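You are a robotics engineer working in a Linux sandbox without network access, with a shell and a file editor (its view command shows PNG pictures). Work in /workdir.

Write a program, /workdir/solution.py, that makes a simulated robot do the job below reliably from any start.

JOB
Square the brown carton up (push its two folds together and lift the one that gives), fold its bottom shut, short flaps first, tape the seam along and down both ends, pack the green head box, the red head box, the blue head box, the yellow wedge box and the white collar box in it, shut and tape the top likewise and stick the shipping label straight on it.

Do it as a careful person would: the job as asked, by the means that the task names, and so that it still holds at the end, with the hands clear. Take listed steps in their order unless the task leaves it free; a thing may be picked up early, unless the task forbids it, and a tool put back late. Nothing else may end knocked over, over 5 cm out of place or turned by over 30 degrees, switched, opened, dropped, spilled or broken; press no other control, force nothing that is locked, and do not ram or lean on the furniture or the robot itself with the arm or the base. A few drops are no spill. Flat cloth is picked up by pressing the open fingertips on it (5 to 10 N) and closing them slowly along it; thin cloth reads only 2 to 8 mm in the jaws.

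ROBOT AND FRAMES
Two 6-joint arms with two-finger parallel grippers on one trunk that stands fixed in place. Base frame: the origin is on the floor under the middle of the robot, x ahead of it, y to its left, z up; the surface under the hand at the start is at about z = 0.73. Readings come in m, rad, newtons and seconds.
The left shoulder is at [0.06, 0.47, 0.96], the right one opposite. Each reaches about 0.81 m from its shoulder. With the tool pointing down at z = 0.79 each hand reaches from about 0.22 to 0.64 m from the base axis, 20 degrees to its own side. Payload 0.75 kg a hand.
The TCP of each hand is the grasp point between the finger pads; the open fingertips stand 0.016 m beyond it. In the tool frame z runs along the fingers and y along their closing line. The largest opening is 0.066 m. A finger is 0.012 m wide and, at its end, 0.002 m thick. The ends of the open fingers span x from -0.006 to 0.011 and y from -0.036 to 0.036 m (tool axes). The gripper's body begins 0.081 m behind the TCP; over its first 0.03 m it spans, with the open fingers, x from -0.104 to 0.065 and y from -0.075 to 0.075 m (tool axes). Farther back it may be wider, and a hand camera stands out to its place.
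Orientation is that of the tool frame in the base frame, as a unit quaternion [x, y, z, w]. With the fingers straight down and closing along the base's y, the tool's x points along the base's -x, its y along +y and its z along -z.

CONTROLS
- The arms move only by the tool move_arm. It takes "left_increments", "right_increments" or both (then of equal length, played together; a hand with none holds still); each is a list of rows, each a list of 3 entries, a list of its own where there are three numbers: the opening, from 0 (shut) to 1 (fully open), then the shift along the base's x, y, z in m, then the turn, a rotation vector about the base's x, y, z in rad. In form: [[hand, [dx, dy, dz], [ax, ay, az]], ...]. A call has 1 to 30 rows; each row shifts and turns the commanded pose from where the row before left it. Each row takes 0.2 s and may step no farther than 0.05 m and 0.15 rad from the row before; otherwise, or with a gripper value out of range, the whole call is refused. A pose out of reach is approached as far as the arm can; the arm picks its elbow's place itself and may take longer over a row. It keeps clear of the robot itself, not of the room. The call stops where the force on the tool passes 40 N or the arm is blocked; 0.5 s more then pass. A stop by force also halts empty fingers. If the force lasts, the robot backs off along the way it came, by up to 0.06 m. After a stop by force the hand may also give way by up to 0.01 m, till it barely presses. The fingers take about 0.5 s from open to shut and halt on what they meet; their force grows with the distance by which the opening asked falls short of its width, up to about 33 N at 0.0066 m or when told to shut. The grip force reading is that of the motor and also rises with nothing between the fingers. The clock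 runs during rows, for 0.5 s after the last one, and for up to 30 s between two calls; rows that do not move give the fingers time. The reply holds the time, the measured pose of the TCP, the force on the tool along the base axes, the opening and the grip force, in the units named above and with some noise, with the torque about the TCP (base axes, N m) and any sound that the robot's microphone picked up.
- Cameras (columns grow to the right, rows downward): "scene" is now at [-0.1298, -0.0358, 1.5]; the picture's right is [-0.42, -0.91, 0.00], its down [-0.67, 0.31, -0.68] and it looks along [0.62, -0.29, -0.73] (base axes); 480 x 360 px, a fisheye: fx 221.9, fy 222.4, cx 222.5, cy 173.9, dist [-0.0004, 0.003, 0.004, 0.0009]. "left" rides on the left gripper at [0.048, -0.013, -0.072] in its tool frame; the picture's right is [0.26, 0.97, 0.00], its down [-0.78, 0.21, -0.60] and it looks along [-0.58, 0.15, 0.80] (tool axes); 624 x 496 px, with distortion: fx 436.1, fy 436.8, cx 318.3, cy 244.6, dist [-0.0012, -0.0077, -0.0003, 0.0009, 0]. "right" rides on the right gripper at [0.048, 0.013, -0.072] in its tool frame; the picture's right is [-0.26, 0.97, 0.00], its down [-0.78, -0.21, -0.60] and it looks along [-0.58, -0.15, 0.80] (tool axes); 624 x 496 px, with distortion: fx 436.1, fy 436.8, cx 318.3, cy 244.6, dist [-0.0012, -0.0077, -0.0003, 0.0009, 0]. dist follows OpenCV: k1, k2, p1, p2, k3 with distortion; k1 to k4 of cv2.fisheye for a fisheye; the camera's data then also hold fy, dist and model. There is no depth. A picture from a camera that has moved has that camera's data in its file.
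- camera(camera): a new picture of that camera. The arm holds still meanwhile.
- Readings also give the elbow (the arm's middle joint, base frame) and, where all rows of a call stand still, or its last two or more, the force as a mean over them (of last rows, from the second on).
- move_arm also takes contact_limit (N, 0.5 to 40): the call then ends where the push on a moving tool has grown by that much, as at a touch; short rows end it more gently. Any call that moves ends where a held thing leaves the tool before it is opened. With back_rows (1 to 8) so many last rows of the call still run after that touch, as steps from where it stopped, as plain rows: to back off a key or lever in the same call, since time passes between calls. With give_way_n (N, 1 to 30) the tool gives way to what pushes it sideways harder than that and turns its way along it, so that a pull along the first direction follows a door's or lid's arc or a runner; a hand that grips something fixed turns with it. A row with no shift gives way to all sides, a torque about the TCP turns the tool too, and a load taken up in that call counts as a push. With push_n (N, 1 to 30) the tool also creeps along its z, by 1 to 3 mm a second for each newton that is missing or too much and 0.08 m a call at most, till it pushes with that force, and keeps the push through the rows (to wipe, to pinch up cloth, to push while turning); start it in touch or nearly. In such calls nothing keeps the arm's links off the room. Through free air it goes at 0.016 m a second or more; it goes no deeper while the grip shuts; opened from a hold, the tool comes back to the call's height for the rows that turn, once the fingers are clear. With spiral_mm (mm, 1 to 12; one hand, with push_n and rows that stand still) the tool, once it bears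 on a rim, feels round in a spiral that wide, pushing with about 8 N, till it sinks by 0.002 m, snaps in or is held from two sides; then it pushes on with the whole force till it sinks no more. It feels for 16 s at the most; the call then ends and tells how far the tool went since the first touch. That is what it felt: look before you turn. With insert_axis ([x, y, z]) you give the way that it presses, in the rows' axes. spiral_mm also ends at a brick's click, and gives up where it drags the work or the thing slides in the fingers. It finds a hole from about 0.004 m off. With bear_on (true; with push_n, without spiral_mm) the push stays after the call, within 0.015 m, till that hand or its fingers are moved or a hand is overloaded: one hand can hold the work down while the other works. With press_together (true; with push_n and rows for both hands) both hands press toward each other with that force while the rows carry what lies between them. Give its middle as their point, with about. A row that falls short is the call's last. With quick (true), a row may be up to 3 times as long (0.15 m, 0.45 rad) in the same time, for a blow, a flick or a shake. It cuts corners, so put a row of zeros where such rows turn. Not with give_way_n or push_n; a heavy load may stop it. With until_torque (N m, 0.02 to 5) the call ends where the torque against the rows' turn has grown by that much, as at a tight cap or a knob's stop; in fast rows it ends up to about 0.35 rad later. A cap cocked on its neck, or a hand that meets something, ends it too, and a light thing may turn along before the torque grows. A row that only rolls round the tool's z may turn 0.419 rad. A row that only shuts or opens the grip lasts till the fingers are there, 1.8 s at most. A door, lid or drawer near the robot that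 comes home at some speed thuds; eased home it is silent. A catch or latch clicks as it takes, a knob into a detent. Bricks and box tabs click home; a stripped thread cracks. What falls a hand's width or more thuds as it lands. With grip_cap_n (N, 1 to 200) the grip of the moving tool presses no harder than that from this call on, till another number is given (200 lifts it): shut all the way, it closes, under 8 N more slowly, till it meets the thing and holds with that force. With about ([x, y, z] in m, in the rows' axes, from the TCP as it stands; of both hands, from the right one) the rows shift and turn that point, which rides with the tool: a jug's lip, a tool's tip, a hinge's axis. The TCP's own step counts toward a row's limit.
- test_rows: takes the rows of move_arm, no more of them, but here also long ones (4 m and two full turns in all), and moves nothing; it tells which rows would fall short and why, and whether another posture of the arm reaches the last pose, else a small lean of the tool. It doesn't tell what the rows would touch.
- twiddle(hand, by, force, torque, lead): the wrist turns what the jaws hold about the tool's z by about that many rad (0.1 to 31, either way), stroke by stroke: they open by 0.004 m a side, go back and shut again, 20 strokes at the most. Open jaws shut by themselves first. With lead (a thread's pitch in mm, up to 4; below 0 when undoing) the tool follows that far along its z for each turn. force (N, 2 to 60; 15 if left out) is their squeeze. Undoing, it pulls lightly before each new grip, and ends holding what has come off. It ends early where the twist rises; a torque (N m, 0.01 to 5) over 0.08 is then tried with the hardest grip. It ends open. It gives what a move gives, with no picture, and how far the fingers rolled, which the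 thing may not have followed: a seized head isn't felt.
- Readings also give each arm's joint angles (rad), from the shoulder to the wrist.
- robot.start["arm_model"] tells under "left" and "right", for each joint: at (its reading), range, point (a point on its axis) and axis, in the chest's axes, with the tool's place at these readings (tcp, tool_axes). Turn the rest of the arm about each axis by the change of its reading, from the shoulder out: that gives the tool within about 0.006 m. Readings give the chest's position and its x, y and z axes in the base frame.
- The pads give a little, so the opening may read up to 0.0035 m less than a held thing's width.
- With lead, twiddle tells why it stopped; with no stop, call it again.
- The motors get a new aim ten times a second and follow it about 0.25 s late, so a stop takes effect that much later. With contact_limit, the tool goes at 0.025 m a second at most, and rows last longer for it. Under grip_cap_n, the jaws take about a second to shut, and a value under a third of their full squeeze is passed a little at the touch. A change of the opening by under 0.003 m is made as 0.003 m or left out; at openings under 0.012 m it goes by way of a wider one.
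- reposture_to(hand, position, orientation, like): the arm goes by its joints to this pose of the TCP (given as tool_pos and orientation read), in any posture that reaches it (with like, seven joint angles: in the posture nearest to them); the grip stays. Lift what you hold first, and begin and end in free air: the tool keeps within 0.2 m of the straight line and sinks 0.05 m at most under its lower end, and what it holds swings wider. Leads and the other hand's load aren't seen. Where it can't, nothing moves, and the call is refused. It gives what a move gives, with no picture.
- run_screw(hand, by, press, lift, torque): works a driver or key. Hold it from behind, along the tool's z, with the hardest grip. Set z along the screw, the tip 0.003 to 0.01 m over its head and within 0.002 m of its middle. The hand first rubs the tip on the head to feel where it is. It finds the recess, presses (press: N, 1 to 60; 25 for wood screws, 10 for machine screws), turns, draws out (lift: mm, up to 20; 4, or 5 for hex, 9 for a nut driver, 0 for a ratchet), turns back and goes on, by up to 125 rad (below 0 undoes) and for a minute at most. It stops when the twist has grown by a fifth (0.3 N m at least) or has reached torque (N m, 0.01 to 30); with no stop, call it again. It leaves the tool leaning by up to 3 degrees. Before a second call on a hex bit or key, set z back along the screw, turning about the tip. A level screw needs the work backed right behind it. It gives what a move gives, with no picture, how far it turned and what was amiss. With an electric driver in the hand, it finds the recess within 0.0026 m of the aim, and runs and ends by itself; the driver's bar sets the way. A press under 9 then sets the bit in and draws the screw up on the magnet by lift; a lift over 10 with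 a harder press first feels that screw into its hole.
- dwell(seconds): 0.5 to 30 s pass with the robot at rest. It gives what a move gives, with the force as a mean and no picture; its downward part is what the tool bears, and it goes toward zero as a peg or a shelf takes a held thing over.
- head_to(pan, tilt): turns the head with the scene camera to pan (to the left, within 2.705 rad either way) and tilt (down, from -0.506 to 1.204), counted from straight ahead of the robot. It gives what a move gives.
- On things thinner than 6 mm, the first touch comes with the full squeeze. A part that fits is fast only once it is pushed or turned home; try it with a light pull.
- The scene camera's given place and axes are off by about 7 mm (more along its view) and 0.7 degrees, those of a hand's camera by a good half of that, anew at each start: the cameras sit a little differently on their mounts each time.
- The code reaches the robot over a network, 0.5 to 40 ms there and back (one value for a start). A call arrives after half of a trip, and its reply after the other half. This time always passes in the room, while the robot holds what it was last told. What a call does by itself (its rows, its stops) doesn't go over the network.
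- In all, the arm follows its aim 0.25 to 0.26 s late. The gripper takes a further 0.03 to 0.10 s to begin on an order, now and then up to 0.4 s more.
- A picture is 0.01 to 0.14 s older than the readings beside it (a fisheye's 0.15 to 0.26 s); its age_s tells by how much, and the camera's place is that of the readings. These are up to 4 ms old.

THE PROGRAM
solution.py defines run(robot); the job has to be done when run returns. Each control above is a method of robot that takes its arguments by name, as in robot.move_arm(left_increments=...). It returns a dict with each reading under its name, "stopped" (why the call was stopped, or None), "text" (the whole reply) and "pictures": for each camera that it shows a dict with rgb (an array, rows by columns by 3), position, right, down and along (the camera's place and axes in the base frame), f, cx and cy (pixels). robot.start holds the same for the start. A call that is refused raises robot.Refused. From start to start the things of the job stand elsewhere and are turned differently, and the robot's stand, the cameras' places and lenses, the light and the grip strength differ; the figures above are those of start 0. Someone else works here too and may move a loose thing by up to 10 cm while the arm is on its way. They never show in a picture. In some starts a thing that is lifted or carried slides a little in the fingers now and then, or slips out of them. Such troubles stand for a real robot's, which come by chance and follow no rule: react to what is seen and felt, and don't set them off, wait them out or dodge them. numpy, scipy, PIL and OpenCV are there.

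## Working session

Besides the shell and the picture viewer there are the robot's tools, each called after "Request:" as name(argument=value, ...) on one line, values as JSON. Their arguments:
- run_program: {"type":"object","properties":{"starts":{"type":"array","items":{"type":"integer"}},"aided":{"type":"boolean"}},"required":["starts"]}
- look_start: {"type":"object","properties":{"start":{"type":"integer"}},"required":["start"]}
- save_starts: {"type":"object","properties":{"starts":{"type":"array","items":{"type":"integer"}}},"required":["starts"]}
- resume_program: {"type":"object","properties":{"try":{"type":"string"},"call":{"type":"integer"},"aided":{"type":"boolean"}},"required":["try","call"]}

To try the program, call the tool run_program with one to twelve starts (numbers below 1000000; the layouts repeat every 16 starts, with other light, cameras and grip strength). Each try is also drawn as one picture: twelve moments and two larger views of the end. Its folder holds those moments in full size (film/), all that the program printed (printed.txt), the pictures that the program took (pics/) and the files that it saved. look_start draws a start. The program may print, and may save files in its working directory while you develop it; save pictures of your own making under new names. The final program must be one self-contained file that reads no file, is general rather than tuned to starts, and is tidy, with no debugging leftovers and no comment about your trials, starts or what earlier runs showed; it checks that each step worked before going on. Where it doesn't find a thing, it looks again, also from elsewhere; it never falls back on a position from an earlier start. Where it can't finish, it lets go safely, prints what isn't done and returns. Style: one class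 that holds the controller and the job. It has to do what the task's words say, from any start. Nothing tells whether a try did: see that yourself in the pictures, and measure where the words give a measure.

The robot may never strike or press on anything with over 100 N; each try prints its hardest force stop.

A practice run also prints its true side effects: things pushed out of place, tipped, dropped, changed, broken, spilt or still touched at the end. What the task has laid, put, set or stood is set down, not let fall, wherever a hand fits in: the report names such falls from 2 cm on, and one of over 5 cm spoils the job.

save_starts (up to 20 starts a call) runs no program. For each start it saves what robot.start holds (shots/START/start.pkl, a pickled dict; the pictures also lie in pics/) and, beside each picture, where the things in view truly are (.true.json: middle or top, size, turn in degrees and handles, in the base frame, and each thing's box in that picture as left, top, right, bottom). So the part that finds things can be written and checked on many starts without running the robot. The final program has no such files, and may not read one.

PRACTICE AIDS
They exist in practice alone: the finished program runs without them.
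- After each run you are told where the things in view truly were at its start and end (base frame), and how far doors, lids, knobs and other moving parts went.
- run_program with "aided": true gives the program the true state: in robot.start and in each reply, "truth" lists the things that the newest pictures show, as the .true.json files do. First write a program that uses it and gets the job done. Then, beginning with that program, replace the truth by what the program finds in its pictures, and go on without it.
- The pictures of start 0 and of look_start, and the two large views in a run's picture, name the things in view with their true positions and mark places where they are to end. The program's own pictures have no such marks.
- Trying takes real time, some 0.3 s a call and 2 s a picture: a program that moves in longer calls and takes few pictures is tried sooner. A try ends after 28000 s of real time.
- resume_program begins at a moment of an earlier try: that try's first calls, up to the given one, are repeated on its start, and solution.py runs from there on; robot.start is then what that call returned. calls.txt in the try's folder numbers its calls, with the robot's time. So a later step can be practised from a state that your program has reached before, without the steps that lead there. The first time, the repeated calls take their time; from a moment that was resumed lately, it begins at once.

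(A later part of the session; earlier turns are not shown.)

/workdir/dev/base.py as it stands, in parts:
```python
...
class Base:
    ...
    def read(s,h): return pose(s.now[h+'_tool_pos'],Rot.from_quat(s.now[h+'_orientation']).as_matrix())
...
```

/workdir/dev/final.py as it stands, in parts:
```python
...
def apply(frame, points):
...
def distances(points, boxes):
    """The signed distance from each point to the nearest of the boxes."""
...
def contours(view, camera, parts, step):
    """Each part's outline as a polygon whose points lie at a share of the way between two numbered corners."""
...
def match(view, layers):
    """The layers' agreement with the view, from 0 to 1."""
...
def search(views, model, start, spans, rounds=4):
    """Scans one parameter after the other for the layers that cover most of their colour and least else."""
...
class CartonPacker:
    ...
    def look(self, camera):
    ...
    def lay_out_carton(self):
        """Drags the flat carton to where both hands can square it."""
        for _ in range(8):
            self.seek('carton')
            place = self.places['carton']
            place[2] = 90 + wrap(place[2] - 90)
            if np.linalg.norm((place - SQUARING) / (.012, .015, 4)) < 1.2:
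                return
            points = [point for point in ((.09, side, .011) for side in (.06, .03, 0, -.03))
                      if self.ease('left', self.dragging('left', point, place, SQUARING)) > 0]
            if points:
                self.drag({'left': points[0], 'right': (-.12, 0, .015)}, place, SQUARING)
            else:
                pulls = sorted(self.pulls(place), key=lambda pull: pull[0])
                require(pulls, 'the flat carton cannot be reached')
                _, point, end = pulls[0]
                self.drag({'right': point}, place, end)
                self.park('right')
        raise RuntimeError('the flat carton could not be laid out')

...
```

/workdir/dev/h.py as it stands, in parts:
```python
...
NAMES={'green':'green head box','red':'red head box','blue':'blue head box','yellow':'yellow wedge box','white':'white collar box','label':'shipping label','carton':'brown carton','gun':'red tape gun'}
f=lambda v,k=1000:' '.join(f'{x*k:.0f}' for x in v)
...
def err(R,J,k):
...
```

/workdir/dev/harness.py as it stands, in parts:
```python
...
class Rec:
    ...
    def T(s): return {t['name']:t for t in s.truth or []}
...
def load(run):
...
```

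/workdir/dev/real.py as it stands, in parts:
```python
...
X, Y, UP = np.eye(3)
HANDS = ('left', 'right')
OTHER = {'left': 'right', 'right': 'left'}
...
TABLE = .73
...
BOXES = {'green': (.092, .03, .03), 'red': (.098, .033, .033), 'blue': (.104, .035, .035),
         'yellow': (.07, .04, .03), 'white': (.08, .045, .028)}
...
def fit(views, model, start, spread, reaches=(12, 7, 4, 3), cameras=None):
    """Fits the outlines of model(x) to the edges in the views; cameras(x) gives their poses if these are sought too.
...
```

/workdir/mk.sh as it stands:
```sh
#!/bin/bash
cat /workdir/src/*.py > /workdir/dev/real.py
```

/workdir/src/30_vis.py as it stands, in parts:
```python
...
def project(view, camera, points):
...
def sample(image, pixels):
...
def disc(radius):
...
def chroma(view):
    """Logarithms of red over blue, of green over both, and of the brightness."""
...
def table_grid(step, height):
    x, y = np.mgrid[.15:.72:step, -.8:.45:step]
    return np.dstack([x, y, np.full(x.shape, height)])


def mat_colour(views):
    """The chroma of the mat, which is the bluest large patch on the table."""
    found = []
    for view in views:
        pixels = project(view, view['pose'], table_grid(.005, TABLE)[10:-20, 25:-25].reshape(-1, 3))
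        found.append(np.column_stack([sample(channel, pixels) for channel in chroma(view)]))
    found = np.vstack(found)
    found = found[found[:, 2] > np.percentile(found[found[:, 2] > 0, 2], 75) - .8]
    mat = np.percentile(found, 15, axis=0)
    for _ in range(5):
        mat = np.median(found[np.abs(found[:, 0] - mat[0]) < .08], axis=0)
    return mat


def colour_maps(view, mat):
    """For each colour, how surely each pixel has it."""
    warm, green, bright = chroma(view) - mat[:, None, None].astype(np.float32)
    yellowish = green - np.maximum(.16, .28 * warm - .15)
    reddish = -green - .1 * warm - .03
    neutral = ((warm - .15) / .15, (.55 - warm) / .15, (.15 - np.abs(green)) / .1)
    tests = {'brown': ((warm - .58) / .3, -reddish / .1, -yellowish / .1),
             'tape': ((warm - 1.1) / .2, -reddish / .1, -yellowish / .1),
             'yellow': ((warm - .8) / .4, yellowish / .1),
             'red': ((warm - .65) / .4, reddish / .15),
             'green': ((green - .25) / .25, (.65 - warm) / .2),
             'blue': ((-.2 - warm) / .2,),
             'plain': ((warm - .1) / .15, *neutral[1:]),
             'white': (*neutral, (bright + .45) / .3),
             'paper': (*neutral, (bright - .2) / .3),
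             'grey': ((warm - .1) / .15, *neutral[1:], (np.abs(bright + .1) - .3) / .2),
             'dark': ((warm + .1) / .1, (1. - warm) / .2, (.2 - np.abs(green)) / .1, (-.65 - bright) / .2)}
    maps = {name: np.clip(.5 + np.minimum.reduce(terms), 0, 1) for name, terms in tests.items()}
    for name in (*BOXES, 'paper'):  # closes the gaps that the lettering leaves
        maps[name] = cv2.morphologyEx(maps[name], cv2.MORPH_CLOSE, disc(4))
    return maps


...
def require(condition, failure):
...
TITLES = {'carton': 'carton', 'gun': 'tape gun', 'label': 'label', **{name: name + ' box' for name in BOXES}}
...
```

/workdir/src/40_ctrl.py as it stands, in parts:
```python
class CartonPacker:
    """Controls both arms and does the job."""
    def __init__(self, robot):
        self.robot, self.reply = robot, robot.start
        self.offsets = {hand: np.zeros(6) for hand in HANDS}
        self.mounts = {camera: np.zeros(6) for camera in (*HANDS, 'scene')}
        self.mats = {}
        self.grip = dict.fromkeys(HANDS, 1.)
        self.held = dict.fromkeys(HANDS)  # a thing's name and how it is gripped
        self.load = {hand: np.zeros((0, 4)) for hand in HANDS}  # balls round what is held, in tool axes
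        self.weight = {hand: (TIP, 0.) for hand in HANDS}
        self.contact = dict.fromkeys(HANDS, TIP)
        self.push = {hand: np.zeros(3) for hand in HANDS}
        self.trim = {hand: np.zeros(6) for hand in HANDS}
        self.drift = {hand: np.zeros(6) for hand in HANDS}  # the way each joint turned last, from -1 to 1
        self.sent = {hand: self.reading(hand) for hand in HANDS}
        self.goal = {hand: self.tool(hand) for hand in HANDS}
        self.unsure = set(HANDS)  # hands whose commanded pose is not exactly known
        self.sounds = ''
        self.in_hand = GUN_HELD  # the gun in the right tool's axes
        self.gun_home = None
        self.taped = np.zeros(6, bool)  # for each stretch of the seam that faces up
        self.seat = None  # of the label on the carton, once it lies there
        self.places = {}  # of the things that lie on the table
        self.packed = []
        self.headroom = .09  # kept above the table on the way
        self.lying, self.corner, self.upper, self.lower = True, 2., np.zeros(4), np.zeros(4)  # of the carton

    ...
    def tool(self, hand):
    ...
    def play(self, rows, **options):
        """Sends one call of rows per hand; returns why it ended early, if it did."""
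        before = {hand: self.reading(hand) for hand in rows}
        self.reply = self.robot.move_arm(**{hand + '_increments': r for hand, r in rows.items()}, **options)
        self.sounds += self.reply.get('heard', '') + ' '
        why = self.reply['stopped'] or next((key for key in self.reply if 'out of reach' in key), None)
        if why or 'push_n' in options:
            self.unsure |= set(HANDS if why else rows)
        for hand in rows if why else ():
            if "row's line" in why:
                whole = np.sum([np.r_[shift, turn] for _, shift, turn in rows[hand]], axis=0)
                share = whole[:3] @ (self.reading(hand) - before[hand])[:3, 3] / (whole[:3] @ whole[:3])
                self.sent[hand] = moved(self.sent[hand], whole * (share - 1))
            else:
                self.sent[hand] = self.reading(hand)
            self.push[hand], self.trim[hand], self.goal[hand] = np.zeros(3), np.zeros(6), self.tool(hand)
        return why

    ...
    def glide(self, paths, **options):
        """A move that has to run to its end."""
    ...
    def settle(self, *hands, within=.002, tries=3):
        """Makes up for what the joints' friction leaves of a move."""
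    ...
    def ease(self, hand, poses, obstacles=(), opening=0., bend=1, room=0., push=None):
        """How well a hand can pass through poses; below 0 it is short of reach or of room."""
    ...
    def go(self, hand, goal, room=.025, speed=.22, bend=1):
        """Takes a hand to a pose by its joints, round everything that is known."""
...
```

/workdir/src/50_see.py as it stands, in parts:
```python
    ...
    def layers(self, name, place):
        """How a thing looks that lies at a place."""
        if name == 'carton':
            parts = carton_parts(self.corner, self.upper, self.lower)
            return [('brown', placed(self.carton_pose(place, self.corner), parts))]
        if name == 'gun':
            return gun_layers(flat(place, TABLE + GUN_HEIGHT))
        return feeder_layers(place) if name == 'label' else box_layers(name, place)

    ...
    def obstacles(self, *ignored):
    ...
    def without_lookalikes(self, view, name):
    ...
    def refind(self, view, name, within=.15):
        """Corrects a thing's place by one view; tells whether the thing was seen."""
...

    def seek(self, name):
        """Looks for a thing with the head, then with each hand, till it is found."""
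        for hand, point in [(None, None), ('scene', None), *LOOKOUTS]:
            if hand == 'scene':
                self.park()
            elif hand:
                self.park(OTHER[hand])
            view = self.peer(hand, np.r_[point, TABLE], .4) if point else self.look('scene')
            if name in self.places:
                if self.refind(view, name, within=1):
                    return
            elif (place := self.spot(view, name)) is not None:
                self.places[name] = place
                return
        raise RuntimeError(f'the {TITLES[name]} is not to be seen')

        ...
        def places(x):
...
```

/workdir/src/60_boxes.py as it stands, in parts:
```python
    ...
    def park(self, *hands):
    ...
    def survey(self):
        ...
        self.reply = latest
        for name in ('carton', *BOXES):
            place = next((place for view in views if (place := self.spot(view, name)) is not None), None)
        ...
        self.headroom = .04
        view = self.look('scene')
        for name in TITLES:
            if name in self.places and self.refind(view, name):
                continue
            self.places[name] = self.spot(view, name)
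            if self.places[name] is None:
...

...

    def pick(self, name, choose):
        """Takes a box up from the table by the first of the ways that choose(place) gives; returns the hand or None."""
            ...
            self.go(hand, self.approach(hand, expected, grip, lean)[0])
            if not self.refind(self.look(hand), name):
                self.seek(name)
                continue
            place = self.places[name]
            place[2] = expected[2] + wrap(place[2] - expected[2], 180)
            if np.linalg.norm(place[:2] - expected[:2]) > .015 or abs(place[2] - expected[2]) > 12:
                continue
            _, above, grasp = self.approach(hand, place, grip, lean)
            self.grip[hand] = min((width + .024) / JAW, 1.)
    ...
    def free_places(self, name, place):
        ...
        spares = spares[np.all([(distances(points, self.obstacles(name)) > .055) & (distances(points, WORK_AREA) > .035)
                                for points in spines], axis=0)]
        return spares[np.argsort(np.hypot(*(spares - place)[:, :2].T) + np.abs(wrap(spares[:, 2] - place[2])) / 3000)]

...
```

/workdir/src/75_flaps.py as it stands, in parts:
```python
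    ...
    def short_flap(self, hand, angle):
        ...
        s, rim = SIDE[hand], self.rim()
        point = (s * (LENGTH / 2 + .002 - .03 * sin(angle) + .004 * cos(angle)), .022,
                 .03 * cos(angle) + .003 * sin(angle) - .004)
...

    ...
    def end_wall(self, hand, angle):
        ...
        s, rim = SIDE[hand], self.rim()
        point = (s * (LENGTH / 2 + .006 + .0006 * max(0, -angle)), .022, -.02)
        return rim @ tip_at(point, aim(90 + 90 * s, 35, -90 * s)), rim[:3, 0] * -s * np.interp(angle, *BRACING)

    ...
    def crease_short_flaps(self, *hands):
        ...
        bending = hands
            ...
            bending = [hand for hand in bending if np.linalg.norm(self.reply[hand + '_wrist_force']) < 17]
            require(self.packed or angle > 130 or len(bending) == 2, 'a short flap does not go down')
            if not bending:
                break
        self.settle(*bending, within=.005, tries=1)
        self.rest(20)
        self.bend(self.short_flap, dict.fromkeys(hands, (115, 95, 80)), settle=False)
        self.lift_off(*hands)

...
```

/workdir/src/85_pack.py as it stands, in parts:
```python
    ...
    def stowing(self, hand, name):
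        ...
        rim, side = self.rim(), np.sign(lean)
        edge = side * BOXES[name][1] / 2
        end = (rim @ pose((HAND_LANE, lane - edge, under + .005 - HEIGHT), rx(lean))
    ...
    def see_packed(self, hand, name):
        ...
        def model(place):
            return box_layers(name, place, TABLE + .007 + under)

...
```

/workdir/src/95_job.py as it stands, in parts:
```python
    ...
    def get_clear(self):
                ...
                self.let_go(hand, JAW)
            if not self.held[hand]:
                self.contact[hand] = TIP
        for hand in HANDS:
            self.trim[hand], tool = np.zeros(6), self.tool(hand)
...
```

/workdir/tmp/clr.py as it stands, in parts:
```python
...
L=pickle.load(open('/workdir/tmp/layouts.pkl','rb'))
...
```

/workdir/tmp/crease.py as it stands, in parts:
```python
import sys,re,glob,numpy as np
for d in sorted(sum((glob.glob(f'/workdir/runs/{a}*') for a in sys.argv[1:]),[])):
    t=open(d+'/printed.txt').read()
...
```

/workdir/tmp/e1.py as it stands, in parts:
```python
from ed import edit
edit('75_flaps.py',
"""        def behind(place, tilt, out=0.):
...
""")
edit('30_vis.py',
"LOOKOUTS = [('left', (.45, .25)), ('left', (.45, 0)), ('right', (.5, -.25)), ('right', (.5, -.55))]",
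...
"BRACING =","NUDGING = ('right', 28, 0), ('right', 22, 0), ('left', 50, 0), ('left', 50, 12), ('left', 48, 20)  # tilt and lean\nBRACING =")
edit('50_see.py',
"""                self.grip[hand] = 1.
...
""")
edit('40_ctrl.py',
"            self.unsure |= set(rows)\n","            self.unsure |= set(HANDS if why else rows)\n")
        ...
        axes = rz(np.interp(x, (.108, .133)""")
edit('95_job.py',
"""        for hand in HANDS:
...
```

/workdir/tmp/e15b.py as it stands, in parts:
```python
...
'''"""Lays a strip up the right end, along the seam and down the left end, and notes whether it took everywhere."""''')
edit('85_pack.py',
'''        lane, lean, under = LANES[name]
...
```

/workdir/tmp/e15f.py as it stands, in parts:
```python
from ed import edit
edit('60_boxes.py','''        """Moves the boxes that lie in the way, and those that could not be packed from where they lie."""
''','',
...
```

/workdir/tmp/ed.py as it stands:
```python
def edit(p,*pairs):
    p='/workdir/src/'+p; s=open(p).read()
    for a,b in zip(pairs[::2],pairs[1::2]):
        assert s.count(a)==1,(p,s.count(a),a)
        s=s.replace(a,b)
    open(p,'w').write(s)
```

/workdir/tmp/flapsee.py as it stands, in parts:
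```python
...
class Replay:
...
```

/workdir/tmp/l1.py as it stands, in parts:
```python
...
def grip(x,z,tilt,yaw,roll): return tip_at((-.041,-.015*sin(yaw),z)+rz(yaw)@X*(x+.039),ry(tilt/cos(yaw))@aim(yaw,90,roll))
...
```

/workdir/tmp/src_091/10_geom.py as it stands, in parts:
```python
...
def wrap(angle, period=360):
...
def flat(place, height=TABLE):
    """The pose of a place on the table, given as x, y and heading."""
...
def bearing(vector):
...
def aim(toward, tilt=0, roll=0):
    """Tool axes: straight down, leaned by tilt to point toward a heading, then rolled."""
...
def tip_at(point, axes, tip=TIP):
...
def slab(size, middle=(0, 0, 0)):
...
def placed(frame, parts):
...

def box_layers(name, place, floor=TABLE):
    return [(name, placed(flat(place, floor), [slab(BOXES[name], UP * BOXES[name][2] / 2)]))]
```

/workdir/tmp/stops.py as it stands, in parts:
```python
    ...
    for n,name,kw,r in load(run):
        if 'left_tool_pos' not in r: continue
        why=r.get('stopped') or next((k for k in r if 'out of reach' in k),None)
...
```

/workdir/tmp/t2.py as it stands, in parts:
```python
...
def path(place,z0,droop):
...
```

View /workdir/tmp/a.png

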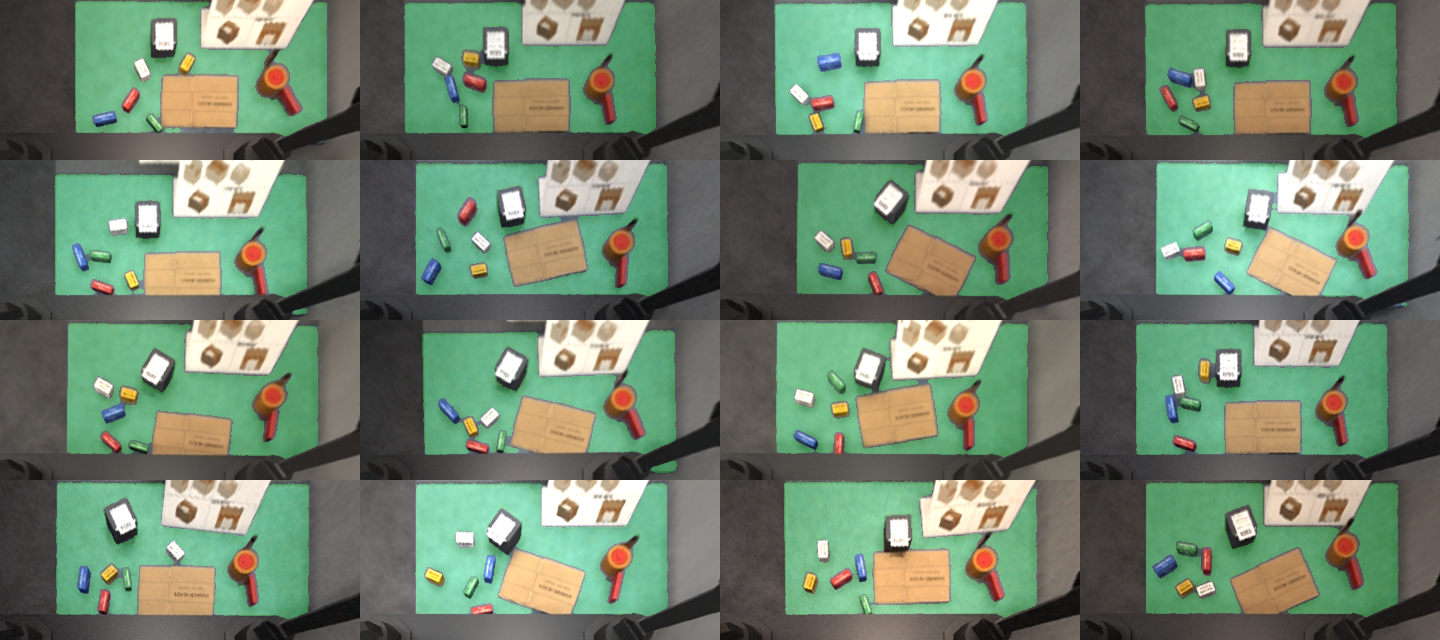

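```bash
cd /workdir/tmp; cat clr.py; cat > e2.py <<'E'
from ed import edit
edit('30_vis.py',
'''def colour_maps(view, mat):''','''def left_edge(view, mat):
    """How far the table reaches to the left."""
    grid = table_grid(.005, TABLE)[30:90]
    pixels = project(view, view['pose'], grid.reshape(-1, 3))
    warm, green, bright = (sample(channel, pixels).reshape(grid.shape[:2]) for channel in chroma(view) - mat[:, None, None])
    on_top = cv2.morphologyEx(np.uint8((np.abs(warm) < .12) & (np.abs(green) < .1) & (bright > -.8)), cv2.MORPH_OPEN, disc(2))
    return np.percentile((grid[..., 1] * on_top).max(1), 40)


def colour_maps(view, mat):''',
"np.mgrid[.15:.72:step, -.8:.45:step]","np.mgrid[.15:.72:step, -.8:.48:step]",
"[10:-20, 25:-25]","[10:-20, 25:-31]")
edit('40_ctrl.py',
"        self.headroom = .09","        self.table_edge = 0.  # on the left\n        self.headroom = .09",
"""        for hand in rows if why else ():
            if "row's line" in why:
""","""        halted = HANDS if self.reply['stopped'] and 'contact_limit' not in options else rows if why else ()
        for hand in halted:
            if "row's line" in why and hand in rows:
""")
edit('60_boxes.py',
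"""        view = self.look('scene')
        for name in TITLES:
""","""        view = self.look('scene')
        self.table_edge = left_edge(view, self.mats['scene'])
        print('#edge', round(self.table_edge, 3))
        for name in TITLES:
""",
"""> .035)
                                for points in spines], axis=0)]""","""> .035)
                                & (points[:, 1] < self.table_edge - .036) for points in spines], axis=0)]""")
edit('75_flaps.py',
"+ .004 * cos(angle)), .022,","+ .004 * cos(angle)), .006,",
"max(0, -angle)), .022, -.02)","max(0, -angle)), .006, -.02)",
"""            require(self.packed or angle > 130 or len(bending) == 2, 'a short flap does not go down')
            if not bending:
                break
        self.settle(*bending, within=.005, tries=1)
""","""            if not bending:
                break
        self.settle(*bending, within=.005, tries=1)
        depth = self.rim()[2, 3] - max(apply(self.tool(hand), TIP)[2] for hand in hands)
        require(self.packed or depth > .0175, 'a short flap does not go down')
""")
edit('95_job.py',
"""            if not self.held[hand]:
                self.contact[hand] = TIP
""","""            if not self.held[hand]:  # shut fingers may have caught a flap between them
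                self.contact[hand], self.grip[hand] = TIP, max(self.grip[hand], .25)
""")
E
python3 e2.py; grep -n "row's line" -r ../runs/09*/printed.txt | head -3 | cut -c1-250
```

```text
import sys; sys.dont_write_bytecode=True; sys.path.insert(0,'/workdir/dev')
from h import *
import dr,h,io,contextlib
os.chdir('/tmp/dry'); h.DRY=True
L=pickle.load(open('/workdir/tmp/layouts.pkl','rb'))
for s in map(int,sys.argv[1:]):
    D=dr.Dry(); R,J,mark,rep=begin(D,'090_start0',29); J.places={k:v.copy() for k,v in L[s].items()}; t0=time.time(); log=[]
    sa=J.set_aside
    def set_aside(n):
        ok=sa(n); log.append(f'{n}({f(J.places[n][:2],100)})' if ok else n+'X'); return ok
    J.set_aside=set_aside; J.see_packed=lambda *a:True
    try:
        with contextlib.redirect_stdout(io.StringIO()):
            J.lay_out(); log.append('|')
            J.places['carton']=PACKING.copy(); J.lying=False; J.corner=90; J.lower[:]=90; J.upper[:]=(-34,0,-34,0); J.places['gun']=GUN_REST; J.park()
            for n in BOXES: J.pack(n)
    except Exception as e: log.append(repr(e)[:150])
    print(s,*log,round(time.time()-t0),flush=True)
```

```bash
cd /workdir; ./mk.sh; cd tmp; sed -i 's/t0=time.time(); log=\[\]/t0=time.time(); log=[]; J.table_edge=[.41,.41,.38,.36,.315,.365,.31,.415,.37,.42,.415,.365,.42,.47,.315,.41][s%16]/' clr.py; python3 -c "
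import pickle; L=pickle.load(open('layouts.pkl','rb')); print(L.keys() if hasattr(L,'keys') else len(L))"; (timeout 500 python3 clr.py 4 6 3 5 0 1 7 9 > c1.txt 2>&1 &  timeout 500 python3 clr.py 14 2 8 11 10 12 13 15 > c2.txt 2>&1; wait); cat c1.txt c2.txt | sort -n
```

```text
dict_keys([1, 0, 12, 2, 3, 10, 11, 13, 14, 15, 4, 5, 6, 7, 8, 9])
0 red(28 24) yellow(56 29) | 4
1 red(38 24) yellow(46 16) green(56 11) | 5
2 yellow(48 14) red(26 26) white(58 16) green(36 29) | 4
3 red(28 24) blue(43 19) green(48 29) yellow(58 29) | 4
4 red(56 19) blue(28 24) yellow(56 -39) | 4
5 yellow(38 21) white(28 26) red(58 26) | 5
6 blue(38 24) yellow(53 9) green(58 19) red(56 -44) | 5
7 yellow(38 21) white(48 11) red(58 16) blue(33 34) | 4
8 red(46 29) blue(53 6) green(26 26) yellow(38 24) | 4
9 red(26 26) yellow(48 19) white(56 16) | 8
10 green(40 19) red(28 24) blue(50 26) white(58 16) | 4
11 green(28 26) yellow(58 16) white(56 29) | 3
12 yellow(28 24) red(40 19) green(28 34) | 3
13 green(28 24) red(46 31) yellow(58 14) | 3
14 blue(28 24) red(48 11) green(43 21) yellow(53 -26) white(56 -36) | 5
15 red(26 26) yellow(46 16) green(56 21) white(53 -19) | 3
```

```bash
cd /workdir; grep -n -E 'refind white|heard [^r]|stopped|Trouble|#packed' runs/099_start65/printed.txt | sed -n '1,60p' | cut -c1-150; python3 tmp/tr.py 099_start65 428 462 white | cut -c1-180
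```

```text
5:38 refind white scene False 494 268 76 err 4,3,1
55:   [169] stopped: stopped in row 1 (right hand): the force on the tool passed its limit at 41 N (the readings are from after the
56:Trouble with folding the bottom shut: a move was cut short (stopped in row 1 (right hand): the force on the tool passed its limit at 41 N (the read
140:   [317] heard snap
162:#packed green 0.74 [16. 48.]
168:#packed red 0.69 [ -7. -43.]
174:#packed blue 0.59 [-9.  1.]
180:#packed yellow 0.93 [23. 44.]
182:423 refind white left True 493 265 75 err 3,-0,0
184:   [430] stopped: stopped in row 7 (left hand): the held thing left the tool; the commanded pose is now the measured one
185:Trouble with packing the white box: the left hand was stopped on its way (stopped in row 7 (left hand): the held thing left the tool; the commande
192:#packed white 0.07 [-11.  -9.]
193:445 refind white left True 505 265 28 err 25,9,-11
194:455 refind white left True 506 270 31 err 27,13,-86
195:464 refind white left True 561 319 36 err 70,55,50
196:466 refind white left True 540 303 37 err 49,39,51
197:468 refind white left True 528 300 41 err 37,36,55
199:478 refind white left True 531 308 42 err 40,42,-86
200:Trouble with packing the white box: the white box could not be picked up
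207:498 refind white left True 529 307 44 err 38,41,-84
209:510 refind white left True 520 304 46 err 31,35,-82
211:521 refind white left True 517 329 68 err 31,60,-72
212:523 refind white left True 509 315 69 err 20,48,-75
213:525 refind white left True 501 297 72 err 12,30,-71
214:527 refind white left True 501 298 73 err 12,31,-70
215:Trouble with packing the white box: the white box could not be picked up
222:542 refind white left True 495 305 77 err 11,36,-72
224:553 refind white left True 483 309 81 err 5,42,-82
226:563 refind white left True 467 309 102 err -5,47,-51
227:565 refind white left True 460 291 115 err -12,29,-38
228:567 refind white left True 427 271 173 err 2,0,-1
229:569 refind white left True 430 271 173 err 5,0,-1
233:#packed white 0.81 [ 14. -42.]
302:   [689] heard snap
428 move_ L l(492 286 753) F(-2 1 2) w44 r(218 -700 1050) F(-0 1 0) w0 C(288 -81 780 h97 t0) white(489 265 744 -105)  
429 move_ L l(491 286 805) F(-0 0 -3) w44 r(218 -700 1050) F(0 1 -1) w0 C(288 -81 780 h97 t0) white(489 267 796 -104)  
430 move_ L l(477 212 852) F(1 0 -2) w0 r(218 -700 1050) F(-0 -1 0) w0 C(287 -81 780 h96 t0) white(480 256 770 -141) stopped in row 7 (left hand): the held t 
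431 dwell  l(478 212 852) F(0 1 -0) w0 r(218 -700 1050) F(-0 -0 -0) w0 C(287 -81 780 h96 t0) white(480 256 770 -141)  
432 move_ L l(478 211 852) F(1 -2 -1) w66 r(218 -700 1050) F(0 -1 0) w0 C(287 -81 780 h96 t0) white(480 256 770 -141)  
433 move_ L l(477 202 994) F(-0 0 -2) w66 r(218 -700 1050) F(-1 -1 -0) w0 C(287 -81 780 h96 t0) white(480 256 770 -141)  
434 camera scene C(287 -81 780 h96 t0) white(480 256 770 -141)
435 repos L l(475 203 988) F(5 -2 1) w66 r(218 -700 1050) F(0 0 -0) w0 C(287 -81 780 h96 t0) white(480 256 770 -141)  
436 move_ L l(295 542 1049) F(2 1 0) w66 r(218 -700 1050) F(-0 -0 0) w0 C(363 7 780 h0 t0) white(480 256 770 -141)  
437 camera scene C(363 7 780 h0 t0) white(480 256 770 -141)
438 move_ L l(222 132 930) F(0 -0 1) w66 r(218 -700 1050) F(-1 -0 -1) w0 C(287 -81 780 h96 t0) white(480 256 770 -141)  
439 camera scene C(287 -81 780 h96 t0) white(480 256 770 -141)
440 camera left C(287 -81 780 h96 t0) white?
441 move_ L l(287 63 971) F(-2 4 -1) w66 r(218 -700 1050) F(0 1 0) w0 C(287 -81 780 h96 t0) white?  
442 camera left C(287 -81 780 h96 t0) white?
443 camera scene C(287 -81 780 h96 t0) white(480 256 770 -141)
444 move_ L l(429 222 804) F(1 -1 0) w66 r(218 -700 1050) F(0 -1 -0) w0 C(287 -81 780 h96 t0) white(480 256 770 -141)  
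445 camera left C(287 -81 780 h96 t0) white(480 256 770 -141)
446 move_ L l(514 282 799) F(-4 2 1) w66 r(218 -700 1050) F(0 0 -1) w0 C(288 -80 780 h97 t0) white(480 256 770 -141)  
447 move_ L l(514 281 797) F(-4 2 2) w66 r(218 -700 1050) F(-0 0 -1) w0 C(288 -80 780 h97 t0) white(480 256 770 -141)  
448 move_ L l(516 282 754) F(-2 2 3) w66 r(218 -700 1050) F(-1 -0 0) w0 C(288 -80 780 h97 t0) white(480 256 770 -141)  
449 move_ L l(515 281 753) F(-0 1 2) w66 r(218 -700 1050) F(0 -1 -0) w0 C(288 -80 780 h97 t0) white(480 256 770 -141)  
450 move_ L l(513 283 751) F(0 0 1) w66 r(218 -700 1050) F(-0 -0 -0) w0 C(288 -80 780 h97 t0) white(480 256 770 -141)  
451 move_ L l(513 285 751) F(-1 0 2) w36 r(218 -700 1050) F(0 0 -1) w0 C(288 -80 780 h97 t0) white(479 257 770 109)  
452 move_ L l(512 285 751) F(-0 1 1) w66 r(218 -700 1050) F(0 -1 -1) w0 C(288 -80 780 h97 t0) white(479 257 770 117)  
453 move_ L l(510 285 795) F(1 -1 -2) w66 r(218 -700 1050) F(1 0 0) w0 C(288 -80 780 h97 t0) white(479 257 770 117)  
454 move_ L l(427 214 807) F(4 -2 -2) w66 r(218 -700 1050) F(0 -0 -0) w0 C(287 -81 780 h96 t0) white(479 257 770 117)  
455 camera left C(287 -81 780 h96 t0) white(479 257 770 117)
456 move_ L l(514 285 800) F(-4 2 1) w66 r(218 -700 1050) F(1 0 -1) w0 C(288 -80 780 h97 t0) white(499 273 770 -102)  
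457 move_ L l(516 284 799) F(-1 0 1) w66 r(218 -700 1050) F(-0 -0 -0) w0 C(288 -80 780 h97 t0) white(499 273 770 -102)  
458 move_ L l(514 288 797) F(-1 0 2) w66 r(218 -700 1050) F(0 -1 0) w0 C(288 -80 780 h97 t0) white(499 273 770 -102)  
459 move_ L l(515 289 752) F(1 -0 2) w66 r(218 -700 1050) F(0 -0 0) w0 C(288 -80 780 h97 t0) white(499 273 770 -102)  
460 move_ L l(516 290 751) F(2 -1 4) w26 r(218 -700 1050) F(0 0 0) w0 C(288 -80 780 h97 t0) white(491 264 770 -56)  
461 move_ L l(516 290 751) F(1 -1 1) w66 r(218 -700 1050) F(-1 1 -0) w0 C(288 -80 780 h97 t0) white(491 264 770 166)  
462 move_ L l(513 290 793) F(2 -1 -3) w66 r(218 -700 1050) F(0 0 0) w0 C(288 -80 780 h97 t0) white(491 264 770 166)  
```

```bash
cd /workdir; cat > tmp/slips.py <<'E'
import sys; sys.path.insert(0,'/workdir/dev')
from h import *
import re
for d in sorted(sum((glob.glob(f'/workdir/runs/{a}*') for a in sys.argv[1:]),[])):
    run=os.path.basename(d); txt=open(d+'/printed.txt').read(); L=load(run); steps=re.findall(r'== step (\d+) .*@(\d+)',txt); o=[]; lastn=-9
    for i,(n,name,kw,r) in enumerate(L):
        if 'left the tool' in (r.get('stopped') or '') and n>lastn+3:
            lastn=n; hand='left' if 'left hand' in r['stopped'] else 'right'; p=np.array(r[hand+'_tool_pos']); T={t['name']:t for t in L[min(i+2,len(L)-1)][3].get('truth',[])}
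            T0={t['name']:t for t in L[i-1][3].get('truth',[])}; p0=np.array([c for c in L[:i] if hand+'_tool_pos' in c[3]][-1][3][hand+'_tool_pos'])
            ks=[k for k in (*BOXES,'gun','label') if NAMES[k] in T0]; k=min(ks,key=lambda k:np.linalg.norm(T0[NAMES[k]]['centre']-p0)) if ks else '?'
            t=T.get(NAMES.get(k)); st=max([int(s) for s,m in steps if int(m)<n],default=-1)+1
            o.append(f"[{n} s{st} {k} tool({f(p)}) -> {t and f(t['centre'])} tilt {t and t.get('tilt')}]")
    print(run[1:].replace('start',''),'last',steps[-1][0] if steps else None,*o)
E
python3 tmp/slips.py 092 093 094 095 096 098 099 | grep '\[' | cut -c1-330; ls runs | sed 's/_.*//' | uniq -c | tail -12 | tr '\n' ' '
```

```text
93_38 last 1 [83 s1 red tool(262 -71 813) -> 315 -55 746 tilt 0]
96_26 last 15 [475 s13 gun tool(437 -652 889) -> 412 -721 759 tilt 0]
96_28 last 4 [214 s5 gun tool(446 -544 940) -> 459 -575 759 tilt 0] [288 s5 gun tool(374 -332 1150) -> None tilt None]
98_49 last 15 [424 s5 gun tool(386 -524 824) -> 403 -515 759 tilt 0] [535 s7 green tool(591 139 814) -> 579 135 745 tilt 0] [556 s7 green tool(589 136 815) -> 579 131 745 tilt 0]
98_53 last 15 [232 s5 gun tool(497 -626 862) -> 493 -627 759 tilt 0]
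98_54 last 12 [262 s5 gun tool(434 -596 957) -> 455 -676 759 tilt 0] [366 s7 green tool(475 77 886) -> 583 148 745 tilt 180] [451 s10 yellow tool(480 -25 937) -> 567 25 745 tilt 0] [487 s10 yellow tool(541 74 807) -> 532 88 745 tilt 0]
98_62 last 4 [279 s5 gun tool(338 -381 1040) -> None tilt None]
99_65 last 15 [430 s11 white tool(477 212 852) -> 480 256 770 tilt 90]
      1 088       1 089       6 090      12 091       1 092      12 093       1 094       1 095      12 096      10 097      12 098      12 099 
```

```bash
cd /workdir/tmp; grep -n 'BOXES\[' ../src/*.py | cut -c1-170; cat > e3.py <<'E'
from ed import edit
import re
edit('10_geom.py',
"""def box_layers(name, place, floor=TABLE):
    return [(name, placed(flat(place, floor), [slab(BOXES[name], UP * BOXES[name][2] / 2)]))]""",
"""def box_layers(name, size, place, floor=TABLE):
    return [(name, placed(flat(place, floor), [slab(size, UP * size[2] / 2)]))]""")
for p in ('60_boxes.py','85_pack.py'):
    s=open('/workdir/src/'+p).read(); open('/workdir/src/'+p,'w').write(s.replace('BOXES[name]','self.sizes[name]'))
edit('85_pack.py',"box_layers(name, place, TABLE","box_layers(name, self.sizes[name], place, TABLE")
edit('40_ctrl.py',"        self.packed = []\n","        self.sizes = dict(BOXES)  # as the boxes lie\n        self.packed = []\n")
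edit('50_see.py',"box_layers(name, place)","box_layers(name, self.sizes[name], place)",
'''    def seek(self, name):''','''    def see_stance(self, view, name):
        """Finds on which face a box lies that does not look as it should."""
        view, found = self.without_lookalikes(view, name), []
        before = match(view, self.layers(name, self.places[name]))
        length, width, height = BOXES[name]
        for size in {(length, width, height), (length, height, width), (width, height, length)} if before < .85 else ():
            model = partial(box_layers, name, size)
            for turn in 0, 45, 90, 135:
                place = search([view], model, self.places[name] + UP * turn, (.03, .03, 20), 3)
                place = fit([view], model, place, (.01, .01, 10))[0]
                found.append((match(view, model(place)), size, place))
        score, size, place = max(found, key=lambda item: item[0], default=(0, None, None))
        print('#stance', name, round(before, 2), round(score, 2), size)
        if score > max(before + .06, .7):
            self.sizes[name], self.places[name] = size, place

    def seek(self, name):''')
edit('60_boxes.py',
'''    def pick(self, name, choose):''','''    def tip_over(self, name):
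        """Pushes a box that stands on its end over to the side where it has most room."""
        _, width, height = self.sizes[name]
        others, ways = self.obstacles(name), []
        for hand, side, tilt, turn in product(HANDS, (90, -90), (20, 0, -15), (0, 90, -90, 180)):
            frame = flat(self.places[name] + UP * side)
            path = [frame @ tip_at((x, 0, height + z), aim(turn, tilt))
                    for x, z in ((-width / 2 - .03, .03), (-width / 2 - .03, -.016), (.025, -.016), (.025, .04))]
            bed = apply(frame, [(width / 2 + height * share, 0, .01) for share in (.5, 1)])
            room = min(distances(bed, others).min(), self.table_edge - bed[1, 1], .08)
            ways.append((min(self.ease(hand, path, others), .05) * 10 + room, hand, path, np.r_[bed[0, :2], bearing(frame[:, 0])]))
        _, hand, (above, *path), place = max(ways, key=lambda way: way[0])
        self.park(OTHER[hand])
        self.grip[hand] = 0.
        self.go(hand, above)
        self.glide({hand: path}, speed=.05)
        self.sizes[name], self.places[name] = BOXES[name], place

    def pick(self, name, choose):''',
"""        length, width, height = self.sizes[name]
        for _ in range(6):
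            expected = self.places[name]
""","""        for _ in range(8):
            if self.sizes[name][2] > .06:
                self.tip_over(name)
            expected, (length, width, height) = self.places[name], self.sizes[name]
""",
"""            if not self.refind(self.look(hand), name):
                self.seek(name)
                continue
            place = self.places[name]
            place[2] = expected[2] + wrap(place[2] - expected[2], 180)
            if np.linalg.norm(place[:2] - expected[:2]) > .015 or abs(place[2] - expected[2]) > 12:
                continue
""","""            view = self.look(hand)
            seen = self.refind(view, name)
            if not self.see_stance(view, name) and not seen:
                self.seek(name)
                continue
            place = self.places[name]
            place[2] = expected[2] + wrap(place[2] - expected[2], 180)
            if np.hypot(*(place - expected)[:2]) > .015 or abs(place[2] - expected[2]) > 12 or self.sizes[name][2] != height:
                continue
""")
edit('50_see.py',
'''"""Finds on which face a box lies that does not look as it should."""''','''"""Tries a box that does not look as it should on its other faces; tells whether it is seen better so."""''',
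"""        if score > max(before + .06, .7):
            self.sizes[name], self.places[name] = size, place
""","""        better = score > max(before + .06, .7)
        if better:
            self.sizes[name], self.places[name] = size, place
        return better
""")
E
python3 e3.py; cd ..; ./mk.sh; cat > tmp/stance.py <<'E'
from flapsee import *
import io,contextlib
for run in sys.argv[1:]:
    txt=open(f'/workdir/runs/{run}/printed.txt').read(); L=load(run); marks=[int(n) for n in re.findall(r'^==.*@(\d+)',txt,re.M)]; o=[]
    for n,k,cam,x,y,hd in re.findall(r'^(\d+) refind (green|red|blue|yellow|white) (left|right) \w+ (\S+) (\S+) (\S+)',txt,re.M):
        n=int(n); R=Replay(L,n); J=CartonPacker(R); reply=J.reply; J.__dict__.update(pickle.load(open(f'/workdir/runs/{run}/state_{max(m for m in marks if m<=n)}.pkl','rb'))); J.reply=reply
        J.places[k]=np.array([int(x)/1e3,int(y)/1e3,float(hd)]); b=io.StringIO(); t=time.time()
        with contextlib.redirect_stdout(b): r=J.see_stance(J.look(cam),k)
        w=b.getvalue().split()
        o.append(f"{k[0]}{w[2][1:]}"+(f"/{w[3]}" if w[3]!='0' else '')+(f"**{J.sizes[k]} err {err(R,J,k)} {time.time()-t:.0f}s" if r else ''))
    print(run[1:],*o)
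E
cd tmp; python3 stance.py 099_start65 099_start64 099_start67 099_start71 099_start73 099_start75 098_start54 098_start49 098_start58 099_start70 099_start78
```

```text
../src/10_geom.py:170:    return [(name, placed(flat(place, floor), [slab(BOXES[name], UP * BOXES[name][2] / 2)]))]
../src/60_boxes.py:59:            ease = self.ease(hand, self.approach(hand, place, grip, lean), obstacles, BOXES[name][1] + .022)
../src/60_boxes.py:71:        length, width, height = BOXES[name]
../src/60_boxes.py:111:        length, width, _ = BOXES[name]
../src/60_boxes.py:117:        length, width, _ = BOXES[name]
../src/60_boxes.py:129:            if (self.ease(hand, self.approach(hand, spare, grip), others, BOXES[name][1] + .022) > .1
../src/60_boxes.py:158:        self.let_go(hand, BOXES[name][1] + .024)
../src/85_pack.py:8:        edge = side * BOXES[name][1] / 2
../src/85_pack.py:46:        self.let_go(hand, BOXES[name][1] + .008)
99_start65 r.97 y.95 g.94 g.91 r.97 b.93 y.96 w.98 w.91 w.92 w.86 w.88 w.86 w.89 w.89 w.9 w.88 w.86 w.9 w.88 w.9 w.87 w.85/0.96**(0.045, 0.028, 0.08) err 4,-1,-70 1s w.87 w.98 w.96
99_start64 r.94 r.91 r.91 y.96 g.94 r.93 b.92 y.96 w.97
99_start67 r.96 b.92 g.92 y.96 g.93 r.95 b.93 y.96 w.97
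99_start71 y.98 w.98 r.96 b.92 g.9 r.94 b.91 y.96 w.84/0.85
99_start73 g.88 r.88 y.96 g.87 r.91 b.88 y.97 w.94
99_start75 g.88 y.96 w.97 g.88 r.94 b.88 y.98 w.98
98_start54 b.87 y.97 g.9 r.96 g.88 g.95 r.94 b.87 y.96 y.98 y.96 y.96 w.96
98_start49 r.93 y.95 g.9 g.88 g.87 g.85 r.95 b.89 y.96 w.94
98_start58 g.93 r.97 b.91 w.95 g.91 r.96 b.93 y.96 w.92
99_start70 b.92 y.97 g.94 r.96
99_start78 b.95 r.96 g.92 y.95 w.95
```

```bash
cd /workdir/tmp; cat > stance2.py <<'E'
from flapsee import *
for run in sys.argv[1:]:
    txt=open(f'/workdir/runs/{run}/printed.txt').read(); L=load(run); marks=[int(n) for n in re.findall(r'^==.*@(\d+)',txt,re.M)]; o=[]
    for n,k,cam,x,y,hd in re.findall(r'^(\d+) refind (green|red|blue|yellow|white) (left|right) \w+ (\S+) (\S+) (\S+)',txt,re.M):
        n=int(n); R=Replay(L,n); J=CartonPacker(R); reply=J.reply; J.__dict__.update(pickle.load(open(f'/workdir/runs/{run}/state_{max(m for m in marks if m<=n)}.pkl','rb'))); J.reply=reply
        p0=np.array([int(x)/1e3,int(y)/1e3,float(hd)]); view=J.look(cam); l,w,h=BOXES[k]; s=[]; t=time.time()
        for size in (l,w,h),(l,h,w),(w,h,l):
            model=partial(box_layers,k,size); F=[]
            for turn in 0,45,90,135:
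                p=search([view],model,p0+UP*turn,(.03,.03,20),3); p,_,c=fit([view],model,p,(.01,.01,10)); F.append((match(view,model(p)),c[0]/len(contours(view,view['pose'],model(p)[0][1],.006)[0][0])))
            s.append('%.0f:%.0f'%tuple(100*np.array(max(F))))
        o.append(k[0]+'/'.join(s))
    print(run[1:],*o,round(time.time()-t,1))
E
python3 stance2.py 099_start65 099_start71 099_start73 098_start54 098_start49 099_start78
```

```text
99_start65 r97:62/97:62/82:21 y96:70/84:36/60:18 g95:90/95:90/54:22 g92:50/92:50/39:11 r96:98/96:98/44:6 b93:72/93:72/53:6 y96:93/83:34/64:29 w98:94/78:17/69:23 w92:52/90:31/92:56 w92:56/90:35/98:94 w86:46/87:31/83:40 w91:40/91:33/91:33 w87:42/89:33/92:62 w89:44/89:33/98:79 w90:44/93:42/91:48 w90:40/92:35/98:85 w88:44/88:31/85:42 w89:35/91:33/92:69 w91:40/90:25/98:88 w88:42/89:27/97:83 w90:38/89:27/98:67 w89:42/91:44/96:75 w86:38/88:42/96:75 w89:40/91:33/92:48 w98:75/81:40/47:8 w97:98/80:21/61:27 0.5
99_start71 y98:95/85:27/77:38 w98:100/82:23/76:23 r96:100/96:100/39:12 b92:91/92:91/50:17 g90:92/90:92/51:12 r96:98/96:98/44:8 b91:69/91:69/76:19 y96:100/84:36/59:14 w85:81/72:23/51:23 0.5
99_start73 g89:86/89:86/55:12 r89:62/89:62/45:10 y96:84/83:32/68:36 g88:88/88:88/44:38 r91:71/91:71/49:12 b88:89/88:89/53:15 y97:91/83:30/63:14 w94:71/86:10/87:10 0.5
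98_start54 b87:96/87:96/60:28 y96:100/83:32/61:20 g90:94/90:94/43:6 r97:92/97:92/66:17 g90:82/90:82/49:8 g95:88/95:88/52:12 r95:75/95:75/43:8 b87:89/87:89/67:33 y96:89/84:34/64:37 y98:100/89:52/82:32 y96:100/83:36/65:38 y97:98/84:32/62:18 w97:100/79:21/62:38 0.6
98_start49 r94:63/94:63/72:10 y97:75/84:33/63:21 g90:81/90:81/41:9 g88:62/88:62/46:38 g87:53/87:53/44:10 g87:65/87:65/44:9 r96:94/96:94/48:31 b91:81/91:81/53:15 y96:98/83:40/64:27 w94:92/78:19/63:19 0.6
99_start78 b95:43/95:43/69:4 r95:100/95:100/52:10 g93:82/93:82/66:11 y92:59/72:30/40:18 w95:62/74:21/79:29 0.5
```

```bash
cd /workdir/tmp; cat > e4.py <<'E'
s=open('/workdir/src/50_see.py').read(); a=s.index('    def see_stance('); b=s.index('    def seek(')
s=s[:a]+'''    def see_stance(self, view, name):
        """Finds from near by on which of its faces a box lies."""
        def trial(size, turn):
            model = partial(box_layers, name, size)
            start = self.places[name] + np.r_[ray[:2] / ray[2] * (size[2] - self.sizes[name][2]) / 2, turn]
            place, _, (edges,) = fit([view], model, search([view], model, start, (.015, .015, 20)), (.01, .01, 10), (20, 12, 7, 4, 3))
            outline = contours(view, view['pose'], model(place)[0][1], .006)[0][0]
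            return match(view, model(place)) + .5 * edges / len(outline), size, place

        view, (length, width, height) = self.without_lookalikes(view, name), BOXES[name]
        ray = view['pose'][:3, 3] - apply(flat(self.places[name]), UP * self.sizes[name][2] / 2)
        others = {(length, width, height), (length, height, width), (width, height, length)} - {self.sizes[name]}
        score, size, place = max((trial(size, turn) for size in others for turn in range(0, 180, 30)), key=lambda t: t[0])
        print('#stance', name, round(trial(self.sizes[name], 0)[0], 2), round(score, 2), size)
        if score > max(trial(self.sizes[name], 0)[0] + .08, 1.1):
            self.sizes[name], self.places[name] = size, place

'''+s[b:]
open('/workdir/src/50_see.py','w').write(s)
from ed import edit
edit('60_boxes.py',"""            seen = self.refind(view, name)
            if not self.see_stance(view, name) and not seen:
                self.seek(name)
                continue
""","""            if not self.refind(view, name):
                self.seek(name)
                continue
            self.see_stance(view, name)
""")
s=open('stance.py').read().replace("r=J.see_stance(J.look(cam),k)","J.sizes=dict(BOXES); J.see_stance(J.look(cam),k); r=J.sizes[k]!=BOXES[k]").replace("{w[2][1:]}","{w[2]}").replace("{J.sizes[k]} err","{f(J.sizes[k])} err"); open('stance.py','w').write(s)
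E
python3 e4.py; ../mk.sh;  python3 stance.py 099_start65 099_start71 099_start73 098_start54 098_start49 099_start78 099_start68 098_start60
```

```text
99_start65 r1.27/0.93 y1.31/1.02 g1.39/0.65 g1.18/0.66 r1.45/0.47 b1.28/0.7 y1.43/1.01 w1.44/0.87 w1.18/1.33**45 28 80 err 3,-4,80 1s w1.2/1.3**45 28 80 err 4,-1,6 1s w1.09/1.15 w1.11/1.31**45 28 80 err 5,-4,50 1s w1.08/1.25**45 28 80 err 3,-1,48 1s w1.11/1.43**45 28 80 err 2,-1,89 1s w1.11/1.34**45 28 80 err 4,-0,90 1s w1.1/1.4**45 28 80 err 3,-3,89 1s w1.07/1.42**45 28 80 err 3,-3,89 1s w1.07/1.27**45 28 80 err 5,-4,-90 1s w1.09/1.42**45 28 80 err 4,-2,90 1s w1.06/1.39**45 28 80 err 4,-1,90 1s w1.08/1.31**45 28 80 err 5,-1,-89 1s w1.02/1.34**45 28 80 err 4,-1,90 1s w1.02/1.33**45 28 80 err 4,-1,-70 1s w0.96/1.37**45 28 80 err 4,-1,-70 1s w1.34/1.01 w1.46/0.9
99_start71 y1.46/0.99 w1.47/0.94 r1.46/0.6 b1.37/0.71 g1.37/0.6 r1.45/0.63 b1.27/0.88 y1.46/1.0 w1.27/0.84
99_start73 g1.32/0.65 r1.2/0.62 y1.39/0.97 g1.35/0.64 r1.26/0.71 b1.33/0.69 y1.42/0.95 w1.28/0.98
98_start54 b1.35/0.77 y1.46/0.99 g1.39/0.58 r1.43/0.82 g1.33/0.66 g1.41/0.68 r1.3/0.55 b1.32/0.83 y1.39/1.01 y1.48/1.06 y1.46/1.01 y1.46/1.01 w1.47/0.9
98_start49 r1.25/0.86 y1.36/1.0 g1.31/0.63 g1.2/0.67 g1.15/0.57 g1.2/0.58 r1.43/0.68 b1.31/0.73 y1.45/1.03 w1.4/0.89Traceback (most recent call last):
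  File "/workdir/tmp/stance.py", line 8, in <module>
    with contextlib.redirect_stdout(b): J.sizes=dict(BOXES); J.see_stance(J.look(cam),k); r=J.sizes[k]!=BOXES[k]
                                                             ~~~~~~~~~~~~^^^^^^^^^^^^^^^
  File "/workdir/dev/real.py", line 996, in see_stance
    score, size, place = max((trial(size, turn) for size in others for turn in range(0, 180, 30)), key=lambda t: t[0])
                         ~~~^^^^^^^^^^^^^^^^^^^^^^^^^^^^^^^^^^^^^^^^^^^^^^^^^^^^^^^^^^^^^^^^^^^^^^^^^^^^^^^^^^^^^^^^^^
  File "/workdir/dev/real.py", line 996, in <genexpr>
    score, size, place = max((trial(size, turn) for size in others for turn in range(0, 180, 30)), key=lambda t: t[0])
                              ~~~~~^^^^^^^^^^^^
  File "/workdir/dev/real.py", line 990, in trial
    outline = contours(view, view['pose'], model(place)[0][1], .006)[0][0]
              ~~~~~~~~~~~~~~~~~~~~~~~~~~~~~~~~~~~~~~~~~~~~~~~~~~~~~~^^^
IndexError: list index out of range
```

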